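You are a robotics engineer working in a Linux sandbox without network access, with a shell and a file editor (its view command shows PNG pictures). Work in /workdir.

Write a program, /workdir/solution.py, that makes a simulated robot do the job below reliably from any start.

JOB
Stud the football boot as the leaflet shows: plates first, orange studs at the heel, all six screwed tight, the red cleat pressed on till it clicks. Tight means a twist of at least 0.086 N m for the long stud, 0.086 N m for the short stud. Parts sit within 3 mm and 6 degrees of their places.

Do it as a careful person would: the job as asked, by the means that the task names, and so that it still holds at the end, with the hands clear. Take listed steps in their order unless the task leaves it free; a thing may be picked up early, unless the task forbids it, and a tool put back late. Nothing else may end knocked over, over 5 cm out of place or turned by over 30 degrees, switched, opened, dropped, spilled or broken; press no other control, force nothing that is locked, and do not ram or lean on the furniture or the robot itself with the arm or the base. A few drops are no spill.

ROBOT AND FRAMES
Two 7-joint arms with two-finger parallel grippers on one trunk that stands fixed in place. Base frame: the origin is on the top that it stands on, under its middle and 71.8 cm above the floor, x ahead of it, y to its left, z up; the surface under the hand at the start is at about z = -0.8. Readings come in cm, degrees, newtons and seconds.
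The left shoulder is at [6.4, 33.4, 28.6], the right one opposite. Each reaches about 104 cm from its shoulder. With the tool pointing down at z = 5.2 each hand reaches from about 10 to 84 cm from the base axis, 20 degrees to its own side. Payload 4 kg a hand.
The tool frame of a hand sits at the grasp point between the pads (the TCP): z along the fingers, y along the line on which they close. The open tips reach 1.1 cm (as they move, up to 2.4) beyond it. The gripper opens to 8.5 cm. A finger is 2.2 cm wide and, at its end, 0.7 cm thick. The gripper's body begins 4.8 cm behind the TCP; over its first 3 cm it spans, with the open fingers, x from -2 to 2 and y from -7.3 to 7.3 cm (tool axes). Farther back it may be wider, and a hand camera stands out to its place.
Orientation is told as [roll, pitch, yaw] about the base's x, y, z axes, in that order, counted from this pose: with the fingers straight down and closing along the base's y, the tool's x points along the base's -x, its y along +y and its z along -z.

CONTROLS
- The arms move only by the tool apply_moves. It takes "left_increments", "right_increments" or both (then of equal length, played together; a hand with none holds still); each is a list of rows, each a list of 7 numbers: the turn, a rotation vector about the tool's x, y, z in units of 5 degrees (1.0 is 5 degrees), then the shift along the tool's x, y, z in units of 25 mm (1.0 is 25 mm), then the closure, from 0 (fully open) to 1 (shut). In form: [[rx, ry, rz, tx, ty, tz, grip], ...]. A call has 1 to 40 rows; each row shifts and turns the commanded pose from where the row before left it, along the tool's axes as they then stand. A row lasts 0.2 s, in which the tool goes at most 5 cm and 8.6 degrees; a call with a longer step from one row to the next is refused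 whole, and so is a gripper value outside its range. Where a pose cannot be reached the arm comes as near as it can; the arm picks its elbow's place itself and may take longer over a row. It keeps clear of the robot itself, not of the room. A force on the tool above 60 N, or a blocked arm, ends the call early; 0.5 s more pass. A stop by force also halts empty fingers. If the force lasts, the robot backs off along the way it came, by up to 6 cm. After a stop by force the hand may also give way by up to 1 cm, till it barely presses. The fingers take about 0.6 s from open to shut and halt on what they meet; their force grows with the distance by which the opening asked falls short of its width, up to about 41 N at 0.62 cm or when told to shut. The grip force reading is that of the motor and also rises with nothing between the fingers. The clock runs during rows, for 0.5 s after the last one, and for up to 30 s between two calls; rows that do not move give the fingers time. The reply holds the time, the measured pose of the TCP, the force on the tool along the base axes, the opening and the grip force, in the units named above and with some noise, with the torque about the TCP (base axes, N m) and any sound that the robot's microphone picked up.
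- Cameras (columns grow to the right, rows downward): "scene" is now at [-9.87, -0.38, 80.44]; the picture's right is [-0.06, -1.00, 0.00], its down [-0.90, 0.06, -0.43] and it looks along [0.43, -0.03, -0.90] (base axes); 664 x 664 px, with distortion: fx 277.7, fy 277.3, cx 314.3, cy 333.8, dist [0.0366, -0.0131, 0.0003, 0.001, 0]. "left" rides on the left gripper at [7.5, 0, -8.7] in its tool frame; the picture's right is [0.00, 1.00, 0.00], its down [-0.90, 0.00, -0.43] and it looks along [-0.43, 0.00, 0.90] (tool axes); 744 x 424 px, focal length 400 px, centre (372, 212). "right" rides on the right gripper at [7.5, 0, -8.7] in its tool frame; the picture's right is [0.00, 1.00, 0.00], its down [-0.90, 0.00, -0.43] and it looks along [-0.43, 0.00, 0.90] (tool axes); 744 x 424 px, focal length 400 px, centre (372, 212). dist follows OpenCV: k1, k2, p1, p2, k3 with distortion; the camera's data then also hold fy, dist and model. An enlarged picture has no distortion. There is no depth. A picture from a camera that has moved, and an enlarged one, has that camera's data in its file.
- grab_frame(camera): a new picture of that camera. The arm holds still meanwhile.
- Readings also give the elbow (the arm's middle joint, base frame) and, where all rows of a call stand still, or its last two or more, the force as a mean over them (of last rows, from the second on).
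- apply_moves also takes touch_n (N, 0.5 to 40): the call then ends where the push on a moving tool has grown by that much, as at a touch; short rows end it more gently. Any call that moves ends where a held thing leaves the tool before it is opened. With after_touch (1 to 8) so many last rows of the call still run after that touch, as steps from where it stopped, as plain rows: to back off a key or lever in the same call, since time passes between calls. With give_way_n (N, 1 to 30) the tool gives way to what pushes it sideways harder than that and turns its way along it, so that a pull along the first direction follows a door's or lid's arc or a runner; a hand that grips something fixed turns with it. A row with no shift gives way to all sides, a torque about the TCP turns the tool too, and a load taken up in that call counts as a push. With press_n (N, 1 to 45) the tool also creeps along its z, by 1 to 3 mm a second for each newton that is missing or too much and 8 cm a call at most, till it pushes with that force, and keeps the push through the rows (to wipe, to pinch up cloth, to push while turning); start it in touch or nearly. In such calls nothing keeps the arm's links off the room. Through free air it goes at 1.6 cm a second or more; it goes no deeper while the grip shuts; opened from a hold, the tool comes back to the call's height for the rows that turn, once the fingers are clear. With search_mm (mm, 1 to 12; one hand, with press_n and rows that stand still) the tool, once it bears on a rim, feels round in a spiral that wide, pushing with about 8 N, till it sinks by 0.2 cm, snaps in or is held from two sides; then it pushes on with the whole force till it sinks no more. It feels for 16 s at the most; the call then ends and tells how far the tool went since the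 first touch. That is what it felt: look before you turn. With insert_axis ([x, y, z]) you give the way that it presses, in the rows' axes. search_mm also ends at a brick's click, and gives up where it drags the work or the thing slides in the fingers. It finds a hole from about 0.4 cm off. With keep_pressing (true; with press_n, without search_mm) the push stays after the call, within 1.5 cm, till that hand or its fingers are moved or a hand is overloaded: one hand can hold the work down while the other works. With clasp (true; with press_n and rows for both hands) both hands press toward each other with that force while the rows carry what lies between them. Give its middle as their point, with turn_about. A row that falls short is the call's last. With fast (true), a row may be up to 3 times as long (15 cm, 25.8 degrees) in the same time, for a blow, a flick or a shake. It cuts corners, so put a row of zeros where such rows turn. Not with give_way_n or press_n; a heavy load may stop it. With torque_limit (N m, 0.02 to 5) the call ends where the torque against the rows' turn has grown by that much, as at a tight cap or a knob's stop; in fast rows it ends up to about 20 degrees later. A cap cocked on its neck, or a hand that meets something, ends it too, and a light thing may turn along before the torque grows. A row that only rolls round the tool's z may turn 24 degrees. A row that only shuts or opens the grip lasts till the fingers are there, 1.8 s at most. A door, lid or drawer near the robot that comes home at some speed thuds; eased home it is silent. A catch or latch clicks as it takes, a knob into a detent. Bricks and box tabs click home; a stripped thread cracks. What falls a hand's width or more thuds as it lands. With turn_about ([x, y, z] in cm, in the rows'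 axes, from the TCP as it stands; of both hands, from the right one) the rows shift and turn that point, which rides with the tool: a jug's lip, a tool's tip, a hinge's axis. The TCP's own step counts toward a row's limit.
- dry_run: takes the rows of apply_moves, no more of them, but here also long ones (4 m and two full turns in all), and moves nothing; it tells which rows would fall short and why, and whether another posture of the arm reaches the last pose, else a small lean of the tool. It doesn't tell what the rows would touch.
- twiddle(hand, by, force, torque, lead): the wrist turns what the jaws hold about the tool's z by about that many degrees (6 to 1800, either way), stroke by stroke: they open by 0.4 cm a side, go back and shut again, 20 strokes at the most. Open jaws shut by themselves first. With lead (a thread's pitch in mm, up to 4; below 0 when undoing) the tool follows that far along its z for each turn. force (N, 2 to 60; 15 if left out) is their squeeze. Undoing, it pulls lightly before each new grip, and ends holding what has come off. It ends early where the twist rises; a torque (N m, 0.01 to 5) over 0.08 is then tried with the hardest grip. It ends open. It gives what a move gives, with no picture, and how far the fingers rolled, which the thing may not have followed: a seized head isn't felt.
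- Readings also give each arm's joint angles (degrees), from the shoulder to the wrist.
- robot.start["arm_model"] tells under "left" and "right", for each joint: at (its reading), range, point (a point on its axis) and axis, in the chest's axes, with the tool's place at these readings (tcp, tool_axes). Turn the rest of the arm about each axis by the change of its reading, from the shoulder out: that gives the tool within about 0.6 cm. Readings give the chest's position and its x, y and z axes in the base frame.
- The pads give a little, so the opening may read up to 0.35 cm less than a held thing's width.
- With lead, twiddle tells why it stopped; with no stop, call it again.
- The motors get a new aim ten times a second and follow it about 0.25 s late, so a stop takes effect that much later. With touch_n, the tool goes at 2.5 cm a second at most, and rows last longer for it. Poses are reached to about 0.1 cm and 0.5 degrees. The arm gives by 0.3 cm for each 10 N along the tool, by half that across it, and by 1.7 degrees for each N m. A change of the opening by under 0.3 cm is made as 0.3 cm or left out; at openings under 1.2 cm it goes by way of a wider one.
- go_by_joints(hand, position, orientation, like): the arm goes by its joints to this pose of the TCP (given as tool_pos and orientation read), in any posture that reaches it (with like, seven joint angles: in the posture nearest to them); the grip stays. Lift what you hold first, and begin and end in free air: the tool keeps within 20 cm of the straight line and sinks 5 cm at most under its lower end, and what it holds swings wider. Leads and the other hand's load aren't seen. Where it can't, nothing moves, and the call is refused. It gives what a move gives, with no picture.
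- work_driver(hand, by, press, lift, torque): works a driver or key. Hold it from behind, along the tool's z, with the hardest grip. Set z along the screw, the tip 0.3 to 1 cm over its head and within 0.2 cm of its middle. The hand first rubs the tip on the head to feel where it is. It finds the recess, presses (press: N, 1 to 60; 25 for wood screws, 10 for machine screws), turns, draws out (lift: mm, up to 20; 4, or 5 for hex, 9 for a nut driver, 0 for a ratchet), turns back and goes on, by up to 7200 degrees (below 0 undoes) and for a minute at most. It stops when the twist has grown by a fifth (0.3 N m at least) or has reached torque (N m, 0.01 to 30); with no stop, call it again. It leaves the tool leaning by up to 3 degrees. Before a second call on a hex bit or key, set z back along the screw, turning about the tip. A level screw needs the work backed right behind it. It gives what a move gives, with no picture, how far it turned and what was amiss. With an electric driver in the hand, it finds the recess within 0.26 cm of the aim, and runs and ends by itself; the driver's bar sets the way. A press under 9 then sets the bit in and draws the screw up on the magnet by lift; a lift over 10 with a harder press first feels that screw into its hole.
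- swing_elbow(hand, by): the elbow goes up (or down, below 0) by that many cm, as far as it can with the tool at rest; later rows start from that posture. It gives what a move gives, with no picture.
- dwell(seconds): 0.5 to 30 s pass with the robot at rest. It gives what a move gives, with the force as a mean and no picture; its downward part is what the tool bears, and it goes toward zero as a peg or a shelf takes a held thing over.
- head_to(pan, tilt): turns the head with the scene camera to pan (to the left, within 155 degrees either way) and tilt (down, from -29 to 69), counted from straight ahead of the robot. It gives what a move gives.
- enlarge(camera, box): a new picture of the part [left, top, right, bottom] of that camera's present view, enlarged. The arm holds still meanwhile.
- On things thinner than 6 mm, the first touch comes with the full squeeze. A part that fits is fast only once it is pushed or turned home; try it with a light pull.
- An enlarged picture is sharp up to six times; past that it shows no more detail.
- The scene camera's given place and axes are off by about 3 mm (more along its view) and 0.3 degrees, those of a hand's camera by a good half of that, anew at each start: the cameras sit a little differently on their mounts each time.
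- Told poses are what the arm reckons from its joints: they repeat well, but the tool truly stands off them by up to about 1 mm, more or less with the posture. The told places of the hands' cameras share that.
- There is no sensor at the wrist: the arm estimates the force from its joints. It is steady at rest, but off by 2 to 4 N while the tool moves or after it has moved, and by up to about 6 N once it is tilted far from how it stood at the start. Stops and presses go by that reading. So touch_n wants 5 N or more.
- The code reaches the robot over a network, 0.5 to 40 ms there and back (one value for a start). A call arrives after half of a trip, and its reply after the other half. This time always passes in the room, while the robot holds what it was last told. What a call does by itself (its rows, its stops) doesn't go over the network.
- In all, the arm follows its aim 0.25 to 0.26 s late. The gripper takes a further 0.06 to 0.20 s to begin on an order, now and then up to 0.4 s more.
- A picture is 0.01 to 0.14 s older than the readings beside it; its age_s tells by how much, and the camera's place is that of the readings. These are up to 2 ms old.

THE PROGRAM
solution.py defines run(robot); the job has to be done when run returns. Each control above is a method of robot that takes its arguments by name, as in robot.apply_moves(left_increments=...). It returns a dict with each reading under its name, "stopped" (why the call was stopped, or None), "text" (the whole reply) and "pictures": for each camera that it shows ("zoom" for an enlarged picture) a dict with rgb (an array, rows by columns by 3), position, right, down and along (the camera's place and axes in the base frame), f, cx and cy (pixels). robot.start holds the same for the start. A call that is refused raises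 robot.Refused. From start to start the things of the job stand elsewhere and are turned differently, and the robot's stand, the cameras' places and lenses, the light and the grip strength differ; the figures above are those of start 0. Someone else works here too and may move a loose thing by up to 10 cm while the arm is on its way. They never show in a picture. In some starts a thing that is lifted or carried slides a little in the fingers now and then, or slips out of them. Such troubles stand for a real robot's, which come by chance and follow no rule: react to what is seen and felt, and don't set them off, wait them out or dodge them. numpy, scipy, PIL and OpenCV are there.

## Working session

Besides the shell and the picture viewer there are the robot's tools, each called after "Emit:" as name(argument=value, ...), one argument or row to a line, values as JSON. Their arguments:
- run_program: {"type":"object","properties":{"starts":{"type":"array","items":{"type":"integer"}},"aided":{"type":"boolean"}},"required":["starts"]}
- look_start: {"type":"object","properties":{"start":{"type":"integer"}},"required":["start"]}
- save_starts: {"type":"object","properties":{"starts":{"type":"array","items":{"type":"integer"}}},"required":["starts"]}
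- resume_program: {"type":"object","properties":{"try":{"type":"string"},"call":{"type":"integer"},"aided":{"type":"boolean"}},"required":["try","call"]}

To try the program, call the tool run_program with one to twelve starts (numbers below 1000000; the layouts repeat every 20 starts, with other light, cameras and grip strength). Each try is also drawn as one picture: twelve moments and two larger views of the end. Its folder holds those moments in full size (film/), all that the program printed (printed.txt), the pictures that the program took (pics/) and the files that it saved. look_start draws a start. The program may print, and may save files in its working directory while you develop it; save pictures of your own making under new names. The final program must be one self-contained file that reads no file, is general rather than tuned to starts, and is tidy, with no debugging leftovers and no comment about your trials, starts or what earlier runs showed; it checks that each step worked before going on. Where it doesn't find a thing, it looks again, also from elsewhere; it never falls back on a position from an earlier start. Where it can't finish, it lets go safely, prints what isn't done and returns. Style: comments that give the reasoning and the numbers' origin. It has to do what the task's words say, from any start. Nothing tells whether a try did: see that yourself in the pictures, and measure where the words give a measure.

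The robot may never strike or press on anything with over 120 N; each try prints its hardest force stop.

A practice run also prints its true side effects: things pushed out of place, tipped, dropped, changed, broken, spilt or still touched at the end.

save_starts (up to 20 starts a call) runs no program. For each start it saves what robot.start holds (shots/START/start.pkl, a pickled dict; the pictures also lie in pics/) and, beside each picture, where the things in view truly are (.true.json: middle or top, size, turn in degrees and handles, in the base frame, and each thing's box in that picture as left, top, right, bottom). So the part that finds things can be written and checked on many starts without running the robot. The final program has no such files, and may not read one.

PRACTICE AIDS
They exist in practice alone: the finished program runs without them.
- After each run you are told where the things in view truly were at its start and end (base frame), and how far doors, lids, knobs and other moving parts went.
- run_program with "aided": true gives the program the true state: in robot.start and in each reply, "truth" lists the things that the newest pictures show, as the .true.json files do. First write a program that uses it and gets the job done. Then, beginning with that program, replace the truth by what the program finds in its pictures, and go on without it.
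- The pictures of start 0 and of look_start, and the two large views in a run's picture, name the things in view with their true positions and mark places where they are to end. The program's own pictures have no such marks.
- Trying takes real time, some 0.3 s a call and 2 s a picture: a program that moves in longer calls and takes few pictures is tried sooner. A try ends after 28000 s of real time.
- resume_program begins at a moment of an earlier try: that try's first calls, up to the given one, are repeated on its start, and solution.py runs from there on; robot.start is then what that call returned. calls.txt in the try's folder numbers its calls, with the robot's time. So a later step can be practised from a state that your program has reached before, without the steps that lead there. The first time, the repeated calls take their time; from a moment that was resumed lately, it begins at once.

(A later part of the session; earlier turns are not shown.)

```bash
cd /workdir && cat src/h_spanner.py && cat e11.py && tail -60 runs/035_start301/trace.txt
```

```text
# ---------------------------------------------------------------- screwing

class Spanner:
    """A hand at work on a stud that stands on its post.

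    While the collar stands higher than the plate's rib, the wrist makes long strokes above the
    rib; after that, short ones beside it. The torque reading is too coarse to tell 0.086 N m,
    so the jaws serve as a slipping clutch. Squeezing with 19 N they are forced apart by the
    collar's corners at 0.15 N m, with 41 N at 0.37; so at 26 N that takes about 0.2 N m, well
    over what is asked and well under what the thread bears. It shows in their opening, unless
    the boot, which stands loose, walks under that twist instead.
    """

    LOOSE = 2.35        # the collar measures 1.8 cm over its corners
    SQUEEZE = 26.0
    FORCED = 0.065      # the opening reads in steps of up to 0.05 cm; from flats to corners it grows by 0.14
    WALKED = 0.3        # the arm gives this far to 20 N, more than it takes to slide the boot
    ASIDE = 0.3         # beside the rib, the pads' middle stays this far outside the post

    def __init__(self, hand, scene, site):
        self.hand, self.site = hand, site
        _, self.width, (_, self.collar) = site.kind.grips[0]
        self.post = scene.on_boot(site.at)
        outward = self.post - scene.on_boot(site.at * [1, 0, 1])
        self.beside = hand.easy_yaw(self.post, heading_of(outward))
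        self.outward = np.sign(level(self.beside) @ outward)
        self.middle = self.yaw = hand.easy_yaw(self.post)
        self.tips, self.aside, self.shut = 3.0, 0.0, self.width - 0.45
        # How far the open fingers can swing before a pad's corner comes within 0.2 cm of the rib.
        corner = np.array([1.1 - self.ASIDE, self.LOOSE / 2 + 0.7])
        share = (site.plate.half - 0.4 - 0.2) / np.linalg.norm(corner)
        self.swing = 67.5 if share > 1 else np.degrees(np.arcsin(share) - np.arctan2(*corner))

    def pose(self, yaw, tips):
        return self.post + self.aside * self.outward * level(yaw) + (tips + TIP) * UP, down(yaw)

    def roll(self, by, lead=0.0):
        """Turn about the post; rows that do not shift may turn faster."""
        count = int(abs(by) / (7.9 if self.aside else 11.3)) + 1
        poses = [(*self.pose(self.yaw + angle, self.tips + lead * angle / 360), self.hand.opening)
                 for angle in by * np.r_[np.arange(1, count + 1) / count, 1]]
        self.yaw, self.tips = self.yaw + by, self.tips + lead * by / 360
        if self.hand.play(poses):
            raise Trouble(f"turning the {self.site.name} was stopped")

    def shift(self, tips, aside):
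        self.tips, self.aside = tips, aside
        self.hand.move(*self.pose(self.yaw, tips), step=0.4)

    def set_jaws(self, opening):
        self.hand.move(*self.pose(self.yaw, self.tips), opening=opening)

    def take_hold(self):
        """Go back with open jaws and grip anew. Gives the degrees that this stroke may turn."""
        hand, to_go = self.hand, self.site.to_go
        over_rib = RIB_HEIGHT - PLATE_THICKNESS + 0.06 + min(to_go, 0.05)
        # With less than 0.28 cm of the collar between them, the tips slip off.
        if to_go + self.collar - over_rib > 0.28:
            self.shift(over_rib, 0.0)
            middle, swing = self.middle, 135
        else:
            if not self.aside:
                self.roll(self.beside - self.yaw)
            self.shift(to_go + 0.2, self.ASIDE)
            middle, swing = self.beside, self.swing
        self.roll(middle + swing - self.yaw)
        hand.trim()
        self.set_jaws(self.shut)
        if not hand.holds(self.width):
            raise Trouble(f"the {self.site.name} is not between the fingers")
        return 2 * swing

    def is_forced(self, gaps, forced):
        return gaps[-1] - min(gaps) > forced and gaps[-1] > self.width

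    def drift(self):
        """How far the stud holds the hand off its aim."""
        return at_height(self.hand.p - self.hand.aim_p, 0)

    def stroke(self, forced):
        """One stroke, which ends early if the opening grows by `forced` or the boot begins to walk.

        Gives the openings read, and whether the boot walked.
        """
        hand, site = self.hand, self.site
        span = self.take_hold()
        # From two thirds of a turn before the seat on, read the opening every 11 degrees.
        near = forced < self.FORCED or (site.to_go / PITCH - 2 / 3) * 360 < span
        steps, gaps, walked = round(span / 11.3) if near else 1, [hand.gap], False
        while len(gaps) <= steps and not self.is_forced(gaps, forced) and not walked:
            site.turned += span / steps
            self.roll(-span / steps, PITCH * (site.to_go > 0))
            gaps.append(hand.gap)
            walked = np.linalg.norm(self.drift()) > self.WALKED
        note("stroke", round(site.turned), gaps, hand.squeeze, hand.p - self.pose(self.yaw, self.tips)[0], hand.force, hand.robot.near(self.post + UP))  #DEV
        if np.linalg.norm(self.drift()) > self.WALKED / 2:
            self.post = self.post + 0.7 * self.drift()
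        # The squeeze grows by 41 N over 0.62 cm.
        self.shut -= 0.5 * (self.SQUEEZE - hand.squeeze) * 0.62 / 41
        self.set_jaws(self.LOOSE)
        return gaps, walked

    def tighten(self):
        site, whole = self.site, 360 * THREAD / PITCH
        forced, walks = self.FORCED, 0
        try:
            while site.turned < 1.6 * whole:
                gaps, walked = self.stroke(forced)
                # The seat comes within 100 degrees of the thread's length.
                walks += walked and site.turned > whole - 100
                if self.is_forced(gaps, forced) or walked and walks > 1 and site.turned > whole + 100:
                    return
                # Jaws that slid from the corners onto the flats begin the next stroke already a little parted.
                forced = self.FORCED / 2 if np.ptp(gaps) > self.FORCED else self.FORCED
            raise Trouble(f"the {site.name} turns without getting tight")
        finally:
            self.hand.set_jaws(self.LOOSE)
            self.hand.rise(3)
def exp(J):
    J.prepare(); sc=J.scene; r,l=J.hands
    def tr(tag):
        T=J.robot.truth; b=[t for t in T if t['name']=='football boot']
        print(tag,b and (b[0]['centre'][:2],b[0]['yaw']),[min(T,key=lambda t:np.linalg.norm(t['centre']-sc.on_boot(s.at)-UP))['yaw'] for s in sc.sites[6:]])
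    J.is_on(r,sc.sites[9]); tr('before')
    J.touch(l,J.top_of(sc.sites[5]),0.0,above=1.2)
    l.play([(l.aim_p,l.aim_R,0.0)]*10,press_n=30,keep_pressing=True); print(l.force,l.p)
    J.park=lambda but=None:None
    for site in (sc.sites[9],sc.sites[8]):
        r.set_jaws(Spanner.LOOSE); post=sc.on_boot(site.at); S=Spanner(r,sc,site); S.yaw=S.beside
        J.go(r,post+(TIP+3)*UP,down(S.yaw))
        for sq in (26,41):
            S.shut=S.width-(0.45 if sq<30 else 0.75); S.SQUEEZE=sq; sw=S.swing
            for i in range(3):
                g,w=S.stroke(1 if i else 0.065); print(sq,g,w,r.squeeze,r.force,l.force,end=' '); tr('')
        r.rise(3)
    r.rise(5); l.aim_p=l.p; l.rise(4)
Job.run=exp
1468 2508.9 apply l 40 {'touch_n': 5} [24.98,9.89,19.62] [0.1,-0.2,-178.0] F [-2.3,0.4,1.8] T -0.02 g 0.0 24.9 q [34,8,-18,121,3,51,-56] long  [25.0,10.0,16.2] y-30.0 t0 ['touch']
1469 2510.4 apply l 26 {'touch_n': 5} [25.0,9.87,19.62] [0.1,-0.2,-178.0] F [-1.7,-0.7,1.6] T 0.03 g 0.0 24.2 q [34,8,-18,121,3,51,-56] long  [25.0,10.0,16.2] y-30.0 t0 ['touch']
1470 2512.9 apply l 10 {'press_n': 30} [25.12,9.7,19.59] [0.4,0.1,-178.1] F [-5.0,4.0,21.6] T 0.03 g 0.0 25.3 q [34,8,-18,121,3,51,-56] long  [25.0,10.0,16.2] y-29.0 t0 
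1471 2514.6 apply r 2  [35.67,-62.73,47.95] [0.0,0.2,135.2] F [-1.8,0.3,-0.9] T -0.25 g 2.36 0.1 q [-31,17,23,55,-7,109,6] boot  [28.6,-20.7,0.3] y-86.0 t0 
1472 2519.2 apply r 20  [25.75,-7.75,32.79] [0.1,0.1,-177.9] F [-0.9,0.2,0.8] T -0.12 g 2.36 0.1 q [34,2,-18,100,1,77,-51] short [25.9,-7.6,16.0] y21.0 t0 
1473 2520.9 apply r 6  [25.88,-7.68,20.66] [0.1,0.0,-177.9] F [-0.6,-1.1,0.1] T 0.01 g 2.36 0.0 q [36,10,-19,116,4,54,-54] short [25.9,-7.6,16.0] y21.0 t0 
1474 2521.8 apply r 2  [25.89,-7.67,20.7] [0.1,0.1,-177.9] F [-0.7,-1.2,0.1] T 0.0 g 2.36 0.1 q [36,10,-19,116,4,54,-54] short [25.9,-7.6,16.0] y21.0 t0 
1475 2524.1 apply r 9  [26.26,-7.62,17.84] [0.1,0.0,-177.9] F [-0.3,0.5,0.4] T 0.04 g 2.36 0.1 q [36,14,-18,119,6,49,-55] short [25.9,-7.6,16.0] y21.0 t0 
1476 2525.6 apply r 5  [26.23,-7.56,17.89] [0.0,-0.3,-153.5] F [-0.7,0.1,0.1] T -0.04 g 2.36 0.1 q [32,14,-23,118,7,49,-32] short [25.9,-7.6,16.0] y22.0 t0 
1477 2526.6 apply r 2  [26.21,-7.59,17.89] [0.2,0.1,-153.5] F [-0.7,-3.1,2.5] T -0.11 g 1.8 19.2 q [33,14,-23,119,7,49,-33] short [25.9,-7.7,16.0] y21.0 t0 
1478 2527.7 apply r 3  [26.28,-7.81,17.79] [0.6,0.2,-165.3] F [2.6,-5.3,1.1] T -0.01 g 1.8 19.7 q [35,14,-20,119,7,49,-44] short [25.9,-7.9,16.0] y11.0 t0 
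1479 2528.8 apply r 3  [26.34,-7.97,17.74] [0.2,0.2,-177.5] F [0.9,-8.2,1.0] T -0.09 g 1.8 18.6 q [36,13,-18,119,6,48,-55] short [25.9,-8.0,16.0] y-1.0 t0 
1480 2529.7 apply r 2  [26.29,-7.81,17.87] [0.1,0.2,-177.5] F [-1.5,-1.1,0.4] T -0.17 g 2.32 0.1 q [36,13,-18,119,6,48,-55] short [25.9,-8.0,16.0] y-1.0 t0 
1481 2530.6 apply r 2  [26.28,-7.82,17.86] [0.2,0.2,-177.5] F [-1.6,-1.2,0.6] T -0.15 g 2.32 0.1 q [36,13,-18,119,6,48,-55] short [26.0,-8.0,16.0] y-1.0 t0 
1482 2532.1 apply r 5  [26.26,-7.77,17.89] [0.2,-0.2,-153.5] F [0.0,-0.4,-0.4] T -0.18 g 2.32 0.0 q [32,14,-22,119,7,49,-32] short [26.0,-8.0,16.0] y-1.0 t0 
1483 2533.0 apply r 2  [26.39,-7.88,17.81] [0.1,0.2,-153.6] F [1.5,-3.2,0.4] T -0.09 g 1.67 19.7 q [32,14,-22,119,7,48,-32] short [26.0,-8.0,16.0] y3.0 t0 
1484 2534.2 apply r 3  [26.43,-7.99,17.82] [0.5,0.3,-165.2] F [1.3,-4.9,2.9] T 0.02 g 1.67 19.9 q [34,14,-20,119,7,49,-43] short [26.0,-8.1,16.0] y-8.0 t0 
1485 2535.3 apply r 3  [26.48,-8.14,17.81] [0.3,0.1,-177.8] F [1.1,-5.5,1.6] T 0.02 g 1.64 19.8 q [36,13,-18,119,6,49,-54] short [26.0,-8.1,16.0] y-21.0 t0 
1486 2536.2 apply r 2  [26.38,-8.03,17.82] [-0.2,0.1,-177.8] F [-1.1,0.1,0.1] T -0.06 g 2.32 0.1 q [36,13,-18,119,5,48,-54] short [26.0,-8.1,16.0] y-21.0 t0 
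1487 2537.1 apply r 2  [26.37,-8.02,17.82] [-0.2,0.1,-177.8] F [-1.1,0.1,0.0] T -0.04 g 2.32 0.1 q [36,13,-18,119,5,48,-54] short [26.0,-8.1,16.0] y-20.0 t0 
1488 2538.6 apply r 5  [26.4,-7.93,17.78] [-0.1,0.3,-153.3] F [-1.2,0.1,0.2] T -0.07 g 2.32 0.0 q [32,14,-22,119,7,48,-32] short [26.0,-8.2,15.9] y-20.0 t0 
1489 2539.5 apply r 2  [26.42,-8.02,17.79] [0.0,0.3,-153.3] F [0.3,-2.6,0.5] T -0.05 g 1.8 20.9 q [32,14,-22,119,7,48,-32] short [26.0,-8.2,16.0] y-20.0 t0 
1490 2540.6 apply r 3  [26.48,-8.14,17.8] [0.3,0.2,-165.2] F [0.0,-4.4,2.4] T -0.07 g 1.8 20.6 q [34,13,-20,119,6,48,-43] short [26.0,-8.2,15.9] y-32.0 t0 
1491 2541.8 apply r 3  [26.54,-8.3,17.8] [0.5,0.2,-177.6] F [1.4,-5.7,2.7] T -0.01 g 1.8 21.1 q [36,13,-17,119,6,49,-54] short [26.0,-8.3,15.9] y-44.0 t0 
1492 2542.9 apply r 3  [26.52,-8.45,17.81] [0.2,0.3,170.4] F [2.3,-8.4,2.3] T -0.11 g 1.8 21.1 q [38,13,-15,120,5,48,-65] short [26.1,-8.3,15.9] y-57.0 t0 
1493 2543.8 apply r 2  [26.51,-8.29,17.78] [0.3,-0.2,170.3] F [-1.0,-1.4,0.8] T -0.13 g 2.32 0.1 q [37,13,-15,119,4,49,-65] short [26.1,-8.4,16.0] y-57.0 t0 
1494 2544.7 apply r 2  [26.51,-8.28,17.79] [0.3,-0.1,170.3] F [-1.0,-1.3,0.8] T -0.16 g 2.32 0.1 q [37,13,-15,119,4,49,-65] short [26.1,-8.4,15.9] y-57.0 t0 
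1495 2546.4 apply r 6  [26.52,-8.19,17.86] [-0.1,0.0,-153.5] F [-0.7,-1.1,0.2] T -0.04 g 2.32 0.0 q [32,14,-22,119,7,48,-31] short [26.1,-8.4,16.0] y-57.0 t0 
1496 2547.5 apply r 2  [26.53,-8.24,17.83] [0.0,0.1,-153.5] F [1.4,-4.1,1.1] T 0.02 g 1.8 30.7 q [32,13,-22,119,7,48,-31] short [26.1,-8.4,15.9] y-57.0 t0 
1497 2548.6 apply r 3  [26.6,-8.41,17.82] [0.1,0.2,-165.5] F [1.8,-5.3,1.3] T -0.1 g 1.76 30.2 q [34,13,-19,120,6,48,-42] short [26.1,-8.5,15.9] y-68.0 t0 
1498 2549.8 apply r 3  [26.64,-8.56,17.81] [0.2,0.3,-177.9] F [3.1,-7.7,2.1] T -0.12 g 1.76 30.6 q [36,13,-17,120,5,48,-54] short [26.1,-8.6,15.9] y-80.0 t0 
1499 2550.7 apply r 2  [26.56,-8.43,17.82] [0.1,-0.2,-177.9] F [-0.8,-0.8,0.8] T -0.13 g 2.36 0.0 q [35,13,-17,119,5,49,-53] short [26.1,-8.6,16.0] y-80.0 t0 
1500 2551.6 apply r 2  [26.56,-8.43,17.83] [0.1,-0.2,-177.9] F [-0.8,-0.7,0.9] T -0.13 g 2.36 0.1 q [35,13,-17,119,5,49,-53] short [26.1,-8.6,16.0] y-80.0 t0 
1501 2553.2 apply r 5  [26.54,-8.32,17.84] [0.2,-0.1,-153.4] F [-1.4,-0.3,0.5] T -0.08 g 2.36 0.1 q [32,13,-22,119,7,49,-31] short [26.1,-8.6,16.0] y-80.0 t0 
1502 2554.5 apply r 2  [26.58,-8.47,17.86] [0.1,0.1,-153.4] F [0.2,-3.8,0.7] T -0.05 g 1.67 25.4 q [32,13,-22,120,7,48,-30] short [26.2,-8.7,15.9] y-83.0 t0 
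1503 2555.6 apply r 3  [26.64,-8.66,17.81] [0.4,0.0,-165.6] F [0.0,-6.1,0.9] T -0.02 g 1.67 25.4 q [34,13,-19,120,6,49,-42] short [26.2,-8.7,15.9] y-96.0 t0 
1504 2556.7 apply r 3  [26.67,-8.8,17.87] [0.4,0.0,-177.9] F [2.3,-6.6,3.7] T 0.0 g 1.67 25.1 q [35,13,-17,120,5,49,-53] short [26.2,-8.8,15.9] y-109.0 t0 
1505 2558.2 apply r 2  [26.67,-8.73,17.84] [-0.1,0.1,-177.9] F [-0.3,-0.5,0.6] T 0.01 g 2.39 0.0 q [35,12,-17,120,5,48,-53] short [26.2,-8.8,16.0] y-109.0 t0 
1506 2559.1 apply r 2  [26.67,-8.73,17.84] [-0.1,0.1,-177.9] F [-0.2,-0.4,0.4] T -0.02 g 2.39 0.0 q [35,12,-17,120,5,48,-53] short [26.2,-8.8,15.9] y-109.0 t0 
1507 2560.6 apply r 5  [26.62,-8.59,17.79] [0.0,0.2,-153.4] F [-1.0,-1.1,-0.5] T -0.14 g 2.39 0.0 q [32,13,-21,120,6,48,-30] short [26.2,-8.8,16.0] y-109.0 t0 
1508 2561.5 apply r 2  [26.66,-8.72,17.77] [0.0,0.1,-153.4] F [0.2,-4.3,0.8] T -0.11 g 1.8 30.6 q [31,13,-21,120,6,48,-30] short [26.2,-8.9,15.9] y-109.0 t0 
1509 2562.6 apply r 3  [26.72,-8.88,17.78] [0.1,0.1,-165.8] F [2.0,-5.9,2.0] T -0.05 g 1.8 30.6 q [33,13,-19,120,6,48,-41] short [26.3,-9.0,15.9] y-121.0 t0 
1510 2563.7 apply r 3  [26.75,-9.04,17.77] [0.2,0.1,-177.9] F [1.7,-8.0,-0.1] T -0.06 g 1.8 30.6 q [35,12,-16,120,5,48,-52] short [26.3,-9.0,15.9] y-133.0 t0 
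1511 2565.1 apply r 2  [26.75,-8.94,17.85] [0.2,0.1,-177.9] F [-1.5,0.0,0.7] T -0.1 g 2.39 0.0 q [35,12,-17,120,5,48,-53] short [26.3,-9.1,16.0] y-134.0 t0 
1512 2566.2 apply r 3  [26.67,-8.94,20.85] [0.2,0.2,-177.9] F [-0.8,0.6,0.2] T -0.14 g 2.39 0.1 q [34,9,-17,117,4,54,-51] short [26.3,-9.1,16.0] y-133.0 t0 
1513 2567.2 apply r 2  [26.68,-8.94,20.82] [0.2,0.1,-177.9] F [-0.8,0.7,0.2] T -0.15 g 2.39 0.0 q [34,9,-17,117,4,54,-51] short [26.3,-9.1,16.0] y-133.0 t0 
1514 2568.7 apply r 5  [21.77,-7.81,20.83] [0.2,0.2,-177.9] F [-0.1,-0.8,0.9] T -0.12 g 2.39 0.1 q [40,7,-20,120,3,54,-59] short [22.1,-9.2,16.0] y118.0 t0 
1515 2569.6 apply r 2  [21.78,-7.83,20.62] [0.2,0.1,-177.9] F [-0.8,-1.0,1.1] T -0.05 g 2.39 0.1 q [40,7,-20,120,3,53,-60] short [22.1,-9.2,16.0] y118.0 t0 
1516 2570.5 apply r 2  [21.78,-7.82,20.63] [0.2,0.1,-177.9] F [-0.8,-1.0,1.1] T -0.04 g 2.39 0.0 q [40,7,-20,120,3,53,-60] short [22.1,-9.2,16.0] y118.0 t0 
1517 2573.2 apply r 9  [21.53,-7.72,19.07] [1.0,0.7,-177.9] F [-2.1,0.4,3.4] T -0.19 g 2.39 0.3 q [42,9,-20,122,5,51,-63] short [22.0,-9.2,16.0] y118.0 t0 ['stopped in row 9 (left hand): the force on the tool passed its limit at 60 N (the readings are from after the stop); the commanded pose is now the measured one']
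1518 2575.2 apply r 5  [21.46,-7.99,17.87] [-0.1,0.1,-153.8] F [-0.9,-1.1,6.8] T 0.0 g 2.59 0.8 q [37,10,-24,124,5,47,-38] short [22.1,-9.2,16.0] y134.0 t0 
1519 2576.1 apply r 2  [21.38,-7.79,17.85] [-0.2,0.1,-153.2] F [-2.3,3.3,4.2] T -0.02 g 1.44 1.2 q [37,10,-24,124,6,47,-38] short [22.1,-9.2,16.0] y135.0 t0 
1520 2577.2 apply r 3  [21.5,-7.72,17.88] [-0.5,0.1,-165.6] F [-1.9,4.0,4.9] T -0.07 g 1.37 0.2 q [39,10,-22,124,5,47,-49] short [22.1,-9.2,16.0] y135.0 t0 
1521 2578.3 apply r 3  [21.48,-7.62,17.82] [-0.3,0.1,-177.5] F [-0.7,4.0,2.5] T 0.0 g 1.37 0.0 q [41,10,-20,123,4,47,-61] short [22.1,-9.2,16.0] y135.0 t0 
1522 2579.4 apply r 3  [21.58,-7.56,17.89] [-0.6,-0.2,170.4] F [-0.9,4.1,6.3] T -0.08 g 1.37 0.1 q [42,10,-18,123,4,47,-72] short [22.1,-9.2,16.0] y135.0 t0 
1523 2580.6 apply r 3  [21.36,-7.58,17.84] [-0.4,0.0,158.2] F [-4.0,3.9,8.6] T -0.05 g 1.37 0.0 q [44,10,-16,124,4,47,-84] short [22.1,-9.2,16.0] y135.0 t0 
1524 2581.5 apply r 2  [21.29,-7.59,17.85] [-0.1,-0.2,157.9] F [-1.0,1.1,4.0] T -0.12 g 2.56 0.3 q [44,10,-16,123,3,47,-85] short [22.1,-9.2,16.0] y133.0 t0 
1525 2582.4 apply r 2  [21.28,-7.63,17.92] [0.0,-0.2,158.0] F [-1.9,0.6,5.0] T -0.21 g 2.59 1.4 q [44,10,-16,123,3,47,-84] short [22.1,-9.2,16.0] y133.0 t0 
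1526 2584.5 apply r 8  [21.39,-7.93,17.79] [0.0,-0.2,-153.5] F [-1.0,-0.8,6.4] T -0.09 g 2.65 0.3 q [37,10,-24,123,6,48,-38] short [22.1,-9.2,16.0] y128.0 t0 
1527 2585.4 apply r 2  [21.34,-7.76,17.82] [-0.5,0.1,-153.5] F [-2.2,2.3,3.1] T -0.13 g 1.12 0.1 q [37,10,-24,124,5,47,-37] short [22.1,-9.2,16.0] y128.0 t0 
```

```bash
cd /workdir && wc -l src/* && cat src/c_hand.py
```

```text
   150 src/a_base.py
   286 src/b_fit.py
   263 src/c_hand.py
   116 src/d_things.py
   222 src/e_parts.py
   279 src/f_scene.py
   291 src/g_plan.py
   120 src/h_spanner.py
   501 src/j_job.py
    36 src/x_collect.py
    65 src/x_log.py
  2329 total


# ---------------------------------------------------------------- a hand

WIDE_OPEN = 8.5
TIP = 2.45      # the finger tips touch this far beyond the TCP at openings under 3 cm
CRUISE = 33.0   # at this TCP height the tips clear the leaflet, which is 26.5 cm tall
ALOFT = 48.0    # and at this one the lamp too
CAMERA = np.array([7.5, 0, -8.7])


def finger_solids(opening):
    """Pads, their backing and the linkage in the tool's frame, as the cameras show them."""
    h = opening / 2
    pad = np.vstack([box([-x, x], [h, h + 0.7], [z])
                     for x, z in ((0.8, TIP), (1.02, TIP - 0.1), (1.1, TIP - 0.3), (1.1, -1.2))])
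    backing = box([-1.1, 1.1], [h, h + 1.4], [1.3, -1.2])
    linkage = np.vstack([box([-1.9, 1.9], [h, h + 2.7], [-1.2]), box([-2, 2], [0, 7], [-6.3, -8.2])])
    return [solid * [1, side, 1] for solid in (pad, backing, linkage) for side in (-1, 1)]


@functools.lru_cache(maxsize=None)
def hand_points(opening):
    """Points all over the hand, up to the wrist; the bulky pieces are taken 0.5 cm larger."""
    pieces = finger_solids(opening) + [
        lathe([(4.2, -7.5), (4.2, -13)], 12), lathe([(5.2, -13), (6.5, -37)], 12),
        box([-5.7, 0], [-2.5, 2.5], [-8.4, -13]),       # the camera's clamp
        box([0, 11], [-3, 3], [-7.5, -12]),             # the camera
        box([0, 8.7], [-5, 5], [-13.3, -17.5])]         # the arm's own camera housing
    return np.vstack([surface_points(solid, spacing)
                      for solid, spacing in zip(pieces, [0.6] * 2 + [1.0] * 2 + [2.5] * 7)])


class Hand:
    """An arm with its gripper and camera.

    p and R are the measured pose; aim_p and aim_R the commanded one, from which rows go on.
    way is the tool's step for each cm that it rises: straight up, unless it has reached in at a slant.
    """

    def __init__(self, robot, name):
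        self.robot, self.name = robot, name
        self.chain = Chain(robot.start["arm_model"][name], np.array(robot.start["chest position"]))
        self.foot = at_height(self.chain.points[0], 0)
        self.mount, self.white = np.zeros(6), np.ones(3)
        self.sole = None        # the sole's height as this arm reckons it
        self.clicked = False
        self.read(robot.start)
        self.aim_p, self.aim_R, self.opening, self.way = self.p, self.R, WIDE_OPEN, UP

    def read(self, reply):
        def reading(key):
            return np.array(reply[f"{self.name}_{key}"], float)

        self.p, self.q = reading("tool_pos"), reading("joint angles")
        self.R = Rotation.from_euler("xyz", reading("orientation"), True).as_matrix() @ FINGERS_DOWN
        self.gap, self.squeeze = float(reading("finger_gap")), float(reading("gripper_force"))
        self.force = reading("force")
        self.clicked |= bool(re.search("heard.*(snap|click)", reply["text"]))

    def call(self, control, **arguments):
        """Use one of the robot's controls. Tells why it stopped early, if it did."""
        try:
            reply = control(**arguments)
        except self.robot.Refused:
            self.aim_p, self.aim_R = self.p, self.R
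            raise
        self.read(reply)
        if reply["stopped"]:
            self.aim_p, self.aim_R = self.p, self.R
        return reply["stopped"]

    def bearing(self, p):
        return heading_of(p - self.foot)

    def easy_yaw(self, p, near=None):
        """The yaw at p with the last joint in mid-range, or the nearest to it of near and its opposite."""
        middle = self.bearing(p) + 180
        return middle if near is None else middle + wrap(near - middle, 180)

    def reach(self, p):
        return np.linalg.norm((p - self.foot)[:2])

    def play(self, poses, **options):
        """Go through (place, axes, opening) poses, one to a row.

        The arm takes a row's shift in whole tenths of a millimetre; what is left over goes into the next row.
        """
        for first in range(0, len(poses), 40):
            rows = []
            for p, R, opening in poses[first:first + 40]:
                turning, shift = np.round(turn_between(self.aim_R, R), 1), np.round((p - self.aim_p) @ self.aim_R, 2)
                rows.append(np.r_[turning / 5, shift / 2.5, np.clip(1 - opening / WIDE_OPEN, 0, 1)].tolist())
                self.aim_p, self.aim_R = self.aim_p + self.aim_R @ shift, self.aim_R @ turn_by(turning)
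                self.opening = opening
            stopped = self.call(self.robot.apply_moves, **{self.name + "_increments": rows}, **options)
            if stopped:
                return stopped
        return None

    def move(self, p, R=None, step=3.0, opening=None, **options):
        """Go along a straight line. 8 degrees a row stay under the limit of 8.6.

        Something leaving the fingers stops the call but not the move; their opening tells of it.
        """
        R, opening = self.aim_R if R is None else R, self.opening if opening is None else opening
        for _ in range(2):
            whole = turn_between(self.aim_R, R)
            count = int(max(np.linalg.norm(p - self.aim_p) / step, np.linalg.norm(whole) / 8)) + 1
            stopped = self.play([(self.aim_p + (p - self.aim_p) * s, self.aim_R @ turn_by(whole * s), opening)
                                 for s in np.r_[np.arange(1, count + 1) / count, 1]], **options)
            if not stopped or "left the tool" not in stopped:
                break
        return stopped

    def rise(self, by, step=3.0):
        self.move(self.aim_p + by * self.way, step=step)

    def settle(self, p, R):
        """Come down to a pose exactly.

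        The joints' friction leaves a miss of a millimetre or so, half of it by chance and half by the way
        that the tool last went. So its mean is taken out over some steps that all go down.
        """
        offset = np.zeros(3)
        for height, gain in ((1.1, 0.7), (0.75, 0.4), (0.45, 0.3), (0.2, 0.25), (0, 0)):
            self.move(p + height * self.way + offset, R, step=1.0)
            offset += gain * np.clip(p + height * self.way - self.p, -0.5, 0.5)

    def trim(self):
        """Draw the reckoned aim toward the measured pose, so that no error adds up over the job.

        Up to 0.25 cm and 0.7 degrees may be mere friction, and count for less.
        """
        miss, askew = self.p - self.aim_p, turn_between(self.aim_R, self.R)
        self.aim_p = self.aim_p + miss * (0.3 if np.linalg.norm(miss) < 0.25 else 1)
        self.aim_R = self.aim_R @ turn_by(askew * (0.3 if np.linalg.norm(askew) < 0.7 else 1))

    def set_jaws(self, opening):
        self.move(self.aim_p, opening=opening)

    def holds(self, width):
        return abs(self.gap - width) < 0.3

    def is_empty(self):
        """Whether the jaws, told to shut, have nothing at all between them."""
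        return self.gap < 0.15

    def feel(self, depth, step=0.05):
        """Go down by up to depth cm (up, below 0); True if something stops the tool on the way.

        The force reading lags, so only slow rows end gently. It also jumps by some newtons when
        the joints turn round, so a stop counts as a touch only when a second push gets no farther.
        """
        goal, R, left = self.aim_p - depth * self.way, self.aim_R, np.inf
        for force in (5, 5, 6, 7, 7, 8):
            stopped = self.move(goal, R, step, touch_n=force)
            if not stopped:
                return False
            if "row's line" in stopped:
                self.aim_p, self.aim_R = goal + (self.p[2] - goal[2]) * self.way, R
            before, left, step = left, (self.p[2] - goal[2]) * np.sign(depth), 0.05
            if before - left < 0.04:
                break
        return True

    def is_caught(self):
        """Whether the held part resists a gentle push along the closing line, as it does on its post."""
        here = self.aim_p
        return any(self.move(here + way * self.aim_R[:, 1], step=0.05, touch_n=6) for way in (0.45, -0.45, 0))

    def press(self, force):
        """Push straight down with that force, then ease off."""
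        self.play([(self.aim_p, self.aim_R, self.opening)] * 10, press_n=force, insert_axis=(-self.aim_R[2]).tolist())
        self.aim_p, self.aim_R = self.p, self.R

    def route(self, start, p, R, goal):
        """The poses that an even run of the joints to goal would pass, but without its sag."""
        ends = [(place - tcp, turn_between(tool, axes)) for place, axes, (tcp, tool, _, _)
                in ((start, self.aim_R, self.chain.forward(self.q)), (p, R, self.chain.forward(goal)))]

        def pose(s):
            tcp, tool, _, _ = self.chain.forward(self.q + s * (goal - self.q))
            shift, turning = np.average(ends, 0, (1 - s, s))
            return at_height(tcp + shift, start[2] + s * (p[2] - start[2])), tool @ turn_by(turning), self.opening

        tenths = [pose(s) for s in np.linspace(0, 1, 11)]
        rows = 10 * max(max(np.linalg.norm(b[0] - a[0]) / 4, np.linalg.norm(turn_between(a[1], b[1])) / 7.5)
                        for a, b in zip(tenths, tenths[1:]))
        # Where a joint has to go faster than 9 degrees a row, the arm helps out by swinging its elbow.
        count = int(max(rows, np.abs(goal - self.q).max() / 9)) + 1
        # The last two rows stand still: a picture is older than its pose, so the arm must be at rest by then.
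        return [pose(s) for s in np.r_[np.arange(1, count + 1) / count, 1, 1]]

    def by_joints(self, p, R, goal):
        """Change the arm's posture; the tool may sink by 5 cm on the way, so it goes higher first."""
        self.rise(max(CRUISE + 5 - self.aim_p[2], 0))
        p = at_height(p, max(p[2], CRUISE + 5))
        angles = Rotation.from_matrix(R @ FINGERS_DOWN).as_euler("xyz", True)
        with contextlib.suppress(self.robot.Refused):
            if not self.call(self.robot.go_by_joints, hand=self.name, position=p.tolist(),
                             orientation=angles.tolist(), like=goal.tolist()):
                self.aim_p, self.aim_R = p, R

    def raise_elbow(self):
        """Rolling the tool makes the elbow creep sideways; swing it back to the top."""
        joints = self.chain.forward(self.q)[2]
        if abs((joints[3] - self.foot) @ level(self.bearing(joints[5]) + 90)) > 6:
            with contextlib.suppress(self.robot.Refused):
                self.call(self.robot.swing_elbow, hand=self.name, by=15)

    def travel(self, p, R, goal):
        """Rise to the height of p, then go across to it through free air, into the posture goal."""
        if goal is None:
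            raise Trouble(f"the {self.name} hand cannot reach {np.round(p, 1)}")
        if self.way is not UP:
            self.rise(max(min(p[2], OVER_BOOT) - self.aim_p[2], 0))
        self.way, stuck = UP, False
        for _ in range(3):
            if p[2] - self.aim_p[2] > 0.5:
                self.rise(p[2] - self.aim_p[2])
            self.raise_elbow()
            if stuck or abs(goal[2] - self.q[2]) > 80 or goal[5] * self.q[5] < 0:
                self.by_joints(p, R, goal)
            stopped = self.play(self.route(self.aim_p, p, R, goal))
            if np.linalg.norm(self.p - p) < 1 and np.linalg.norm(turn_between(self.R, R)) < 3:
                return self.trim()
            self.aim_p, self.aim_R, stuck = self.p, self.R, not stopped
        raise Trouble(f"the {self.name} hand did not get to {np.round(p, 1)}")

    def park(self):
        """Wait at the arm's own side, clear of the other arm and of the head camera's view."""
        side = np.sign(self.foot[1])
        place = self.foot + 42 * level(45 * side) + ALOFT * UP
        if np.linalg.norm(self.aim_p - place) > 1:
            R = down(self.easy_yaw(place))
            self.travel(place, R, self.chain.posture(place, R))

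    def look(self, at=None, across=None):
        """A picture from the hand's camera, enlarged to show `across` cm around the point `at`."""
        if at is None:
            picture = self.robot.grab_frame(camera=self.name)["pictures"][self.name]
        else:
            # The camera's place, axes, focal length and picture size are those of the robot's data.
            x, y, z = self.R.T @ (at - self.p) - CAMERA
            depth = 0.903 * z - 0.43 * x
            middle = 400 * np.array([y, -0.903 * x - 0.43 * z]) / depth + [372, 212]
            half = np.array([372, 212]) * np.clip(400 * across / depth / 424, 1 / 6, 0.95)
            middle = np.clip(middle, half, [744, 424] - half)
            window = np.round(np.r_[middle - half, middle + half]).astype(int).tolist()
            picture = self.robot.enlarge(camera=self.name, box=window)["pictures"]["zoom"]
        view = View(picture, self.mount, self.white)
        # Wide open, the fingers draw back by 1.3 cm.
        back = 1.3 * (self.gap / WIDE_OPEN) ** 3 * self.R[:, 2]
        view.paint(view.free, placed(finger_solids(self.gap), self.R, self.p - back), 0, 0.1 * view.scale(self.p))
        return view


def looking_at(point, yaw, z):
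    """Pose at height z from which the camera, 25.5 degrees off the fingers, has the point in its middle."""
    R = down(yaw)
    eye = point + (z - CAMERA[2] - point[2]) * (UP - 0.477 * level(yaw))
    return eye - R @ CAMERA, R
```

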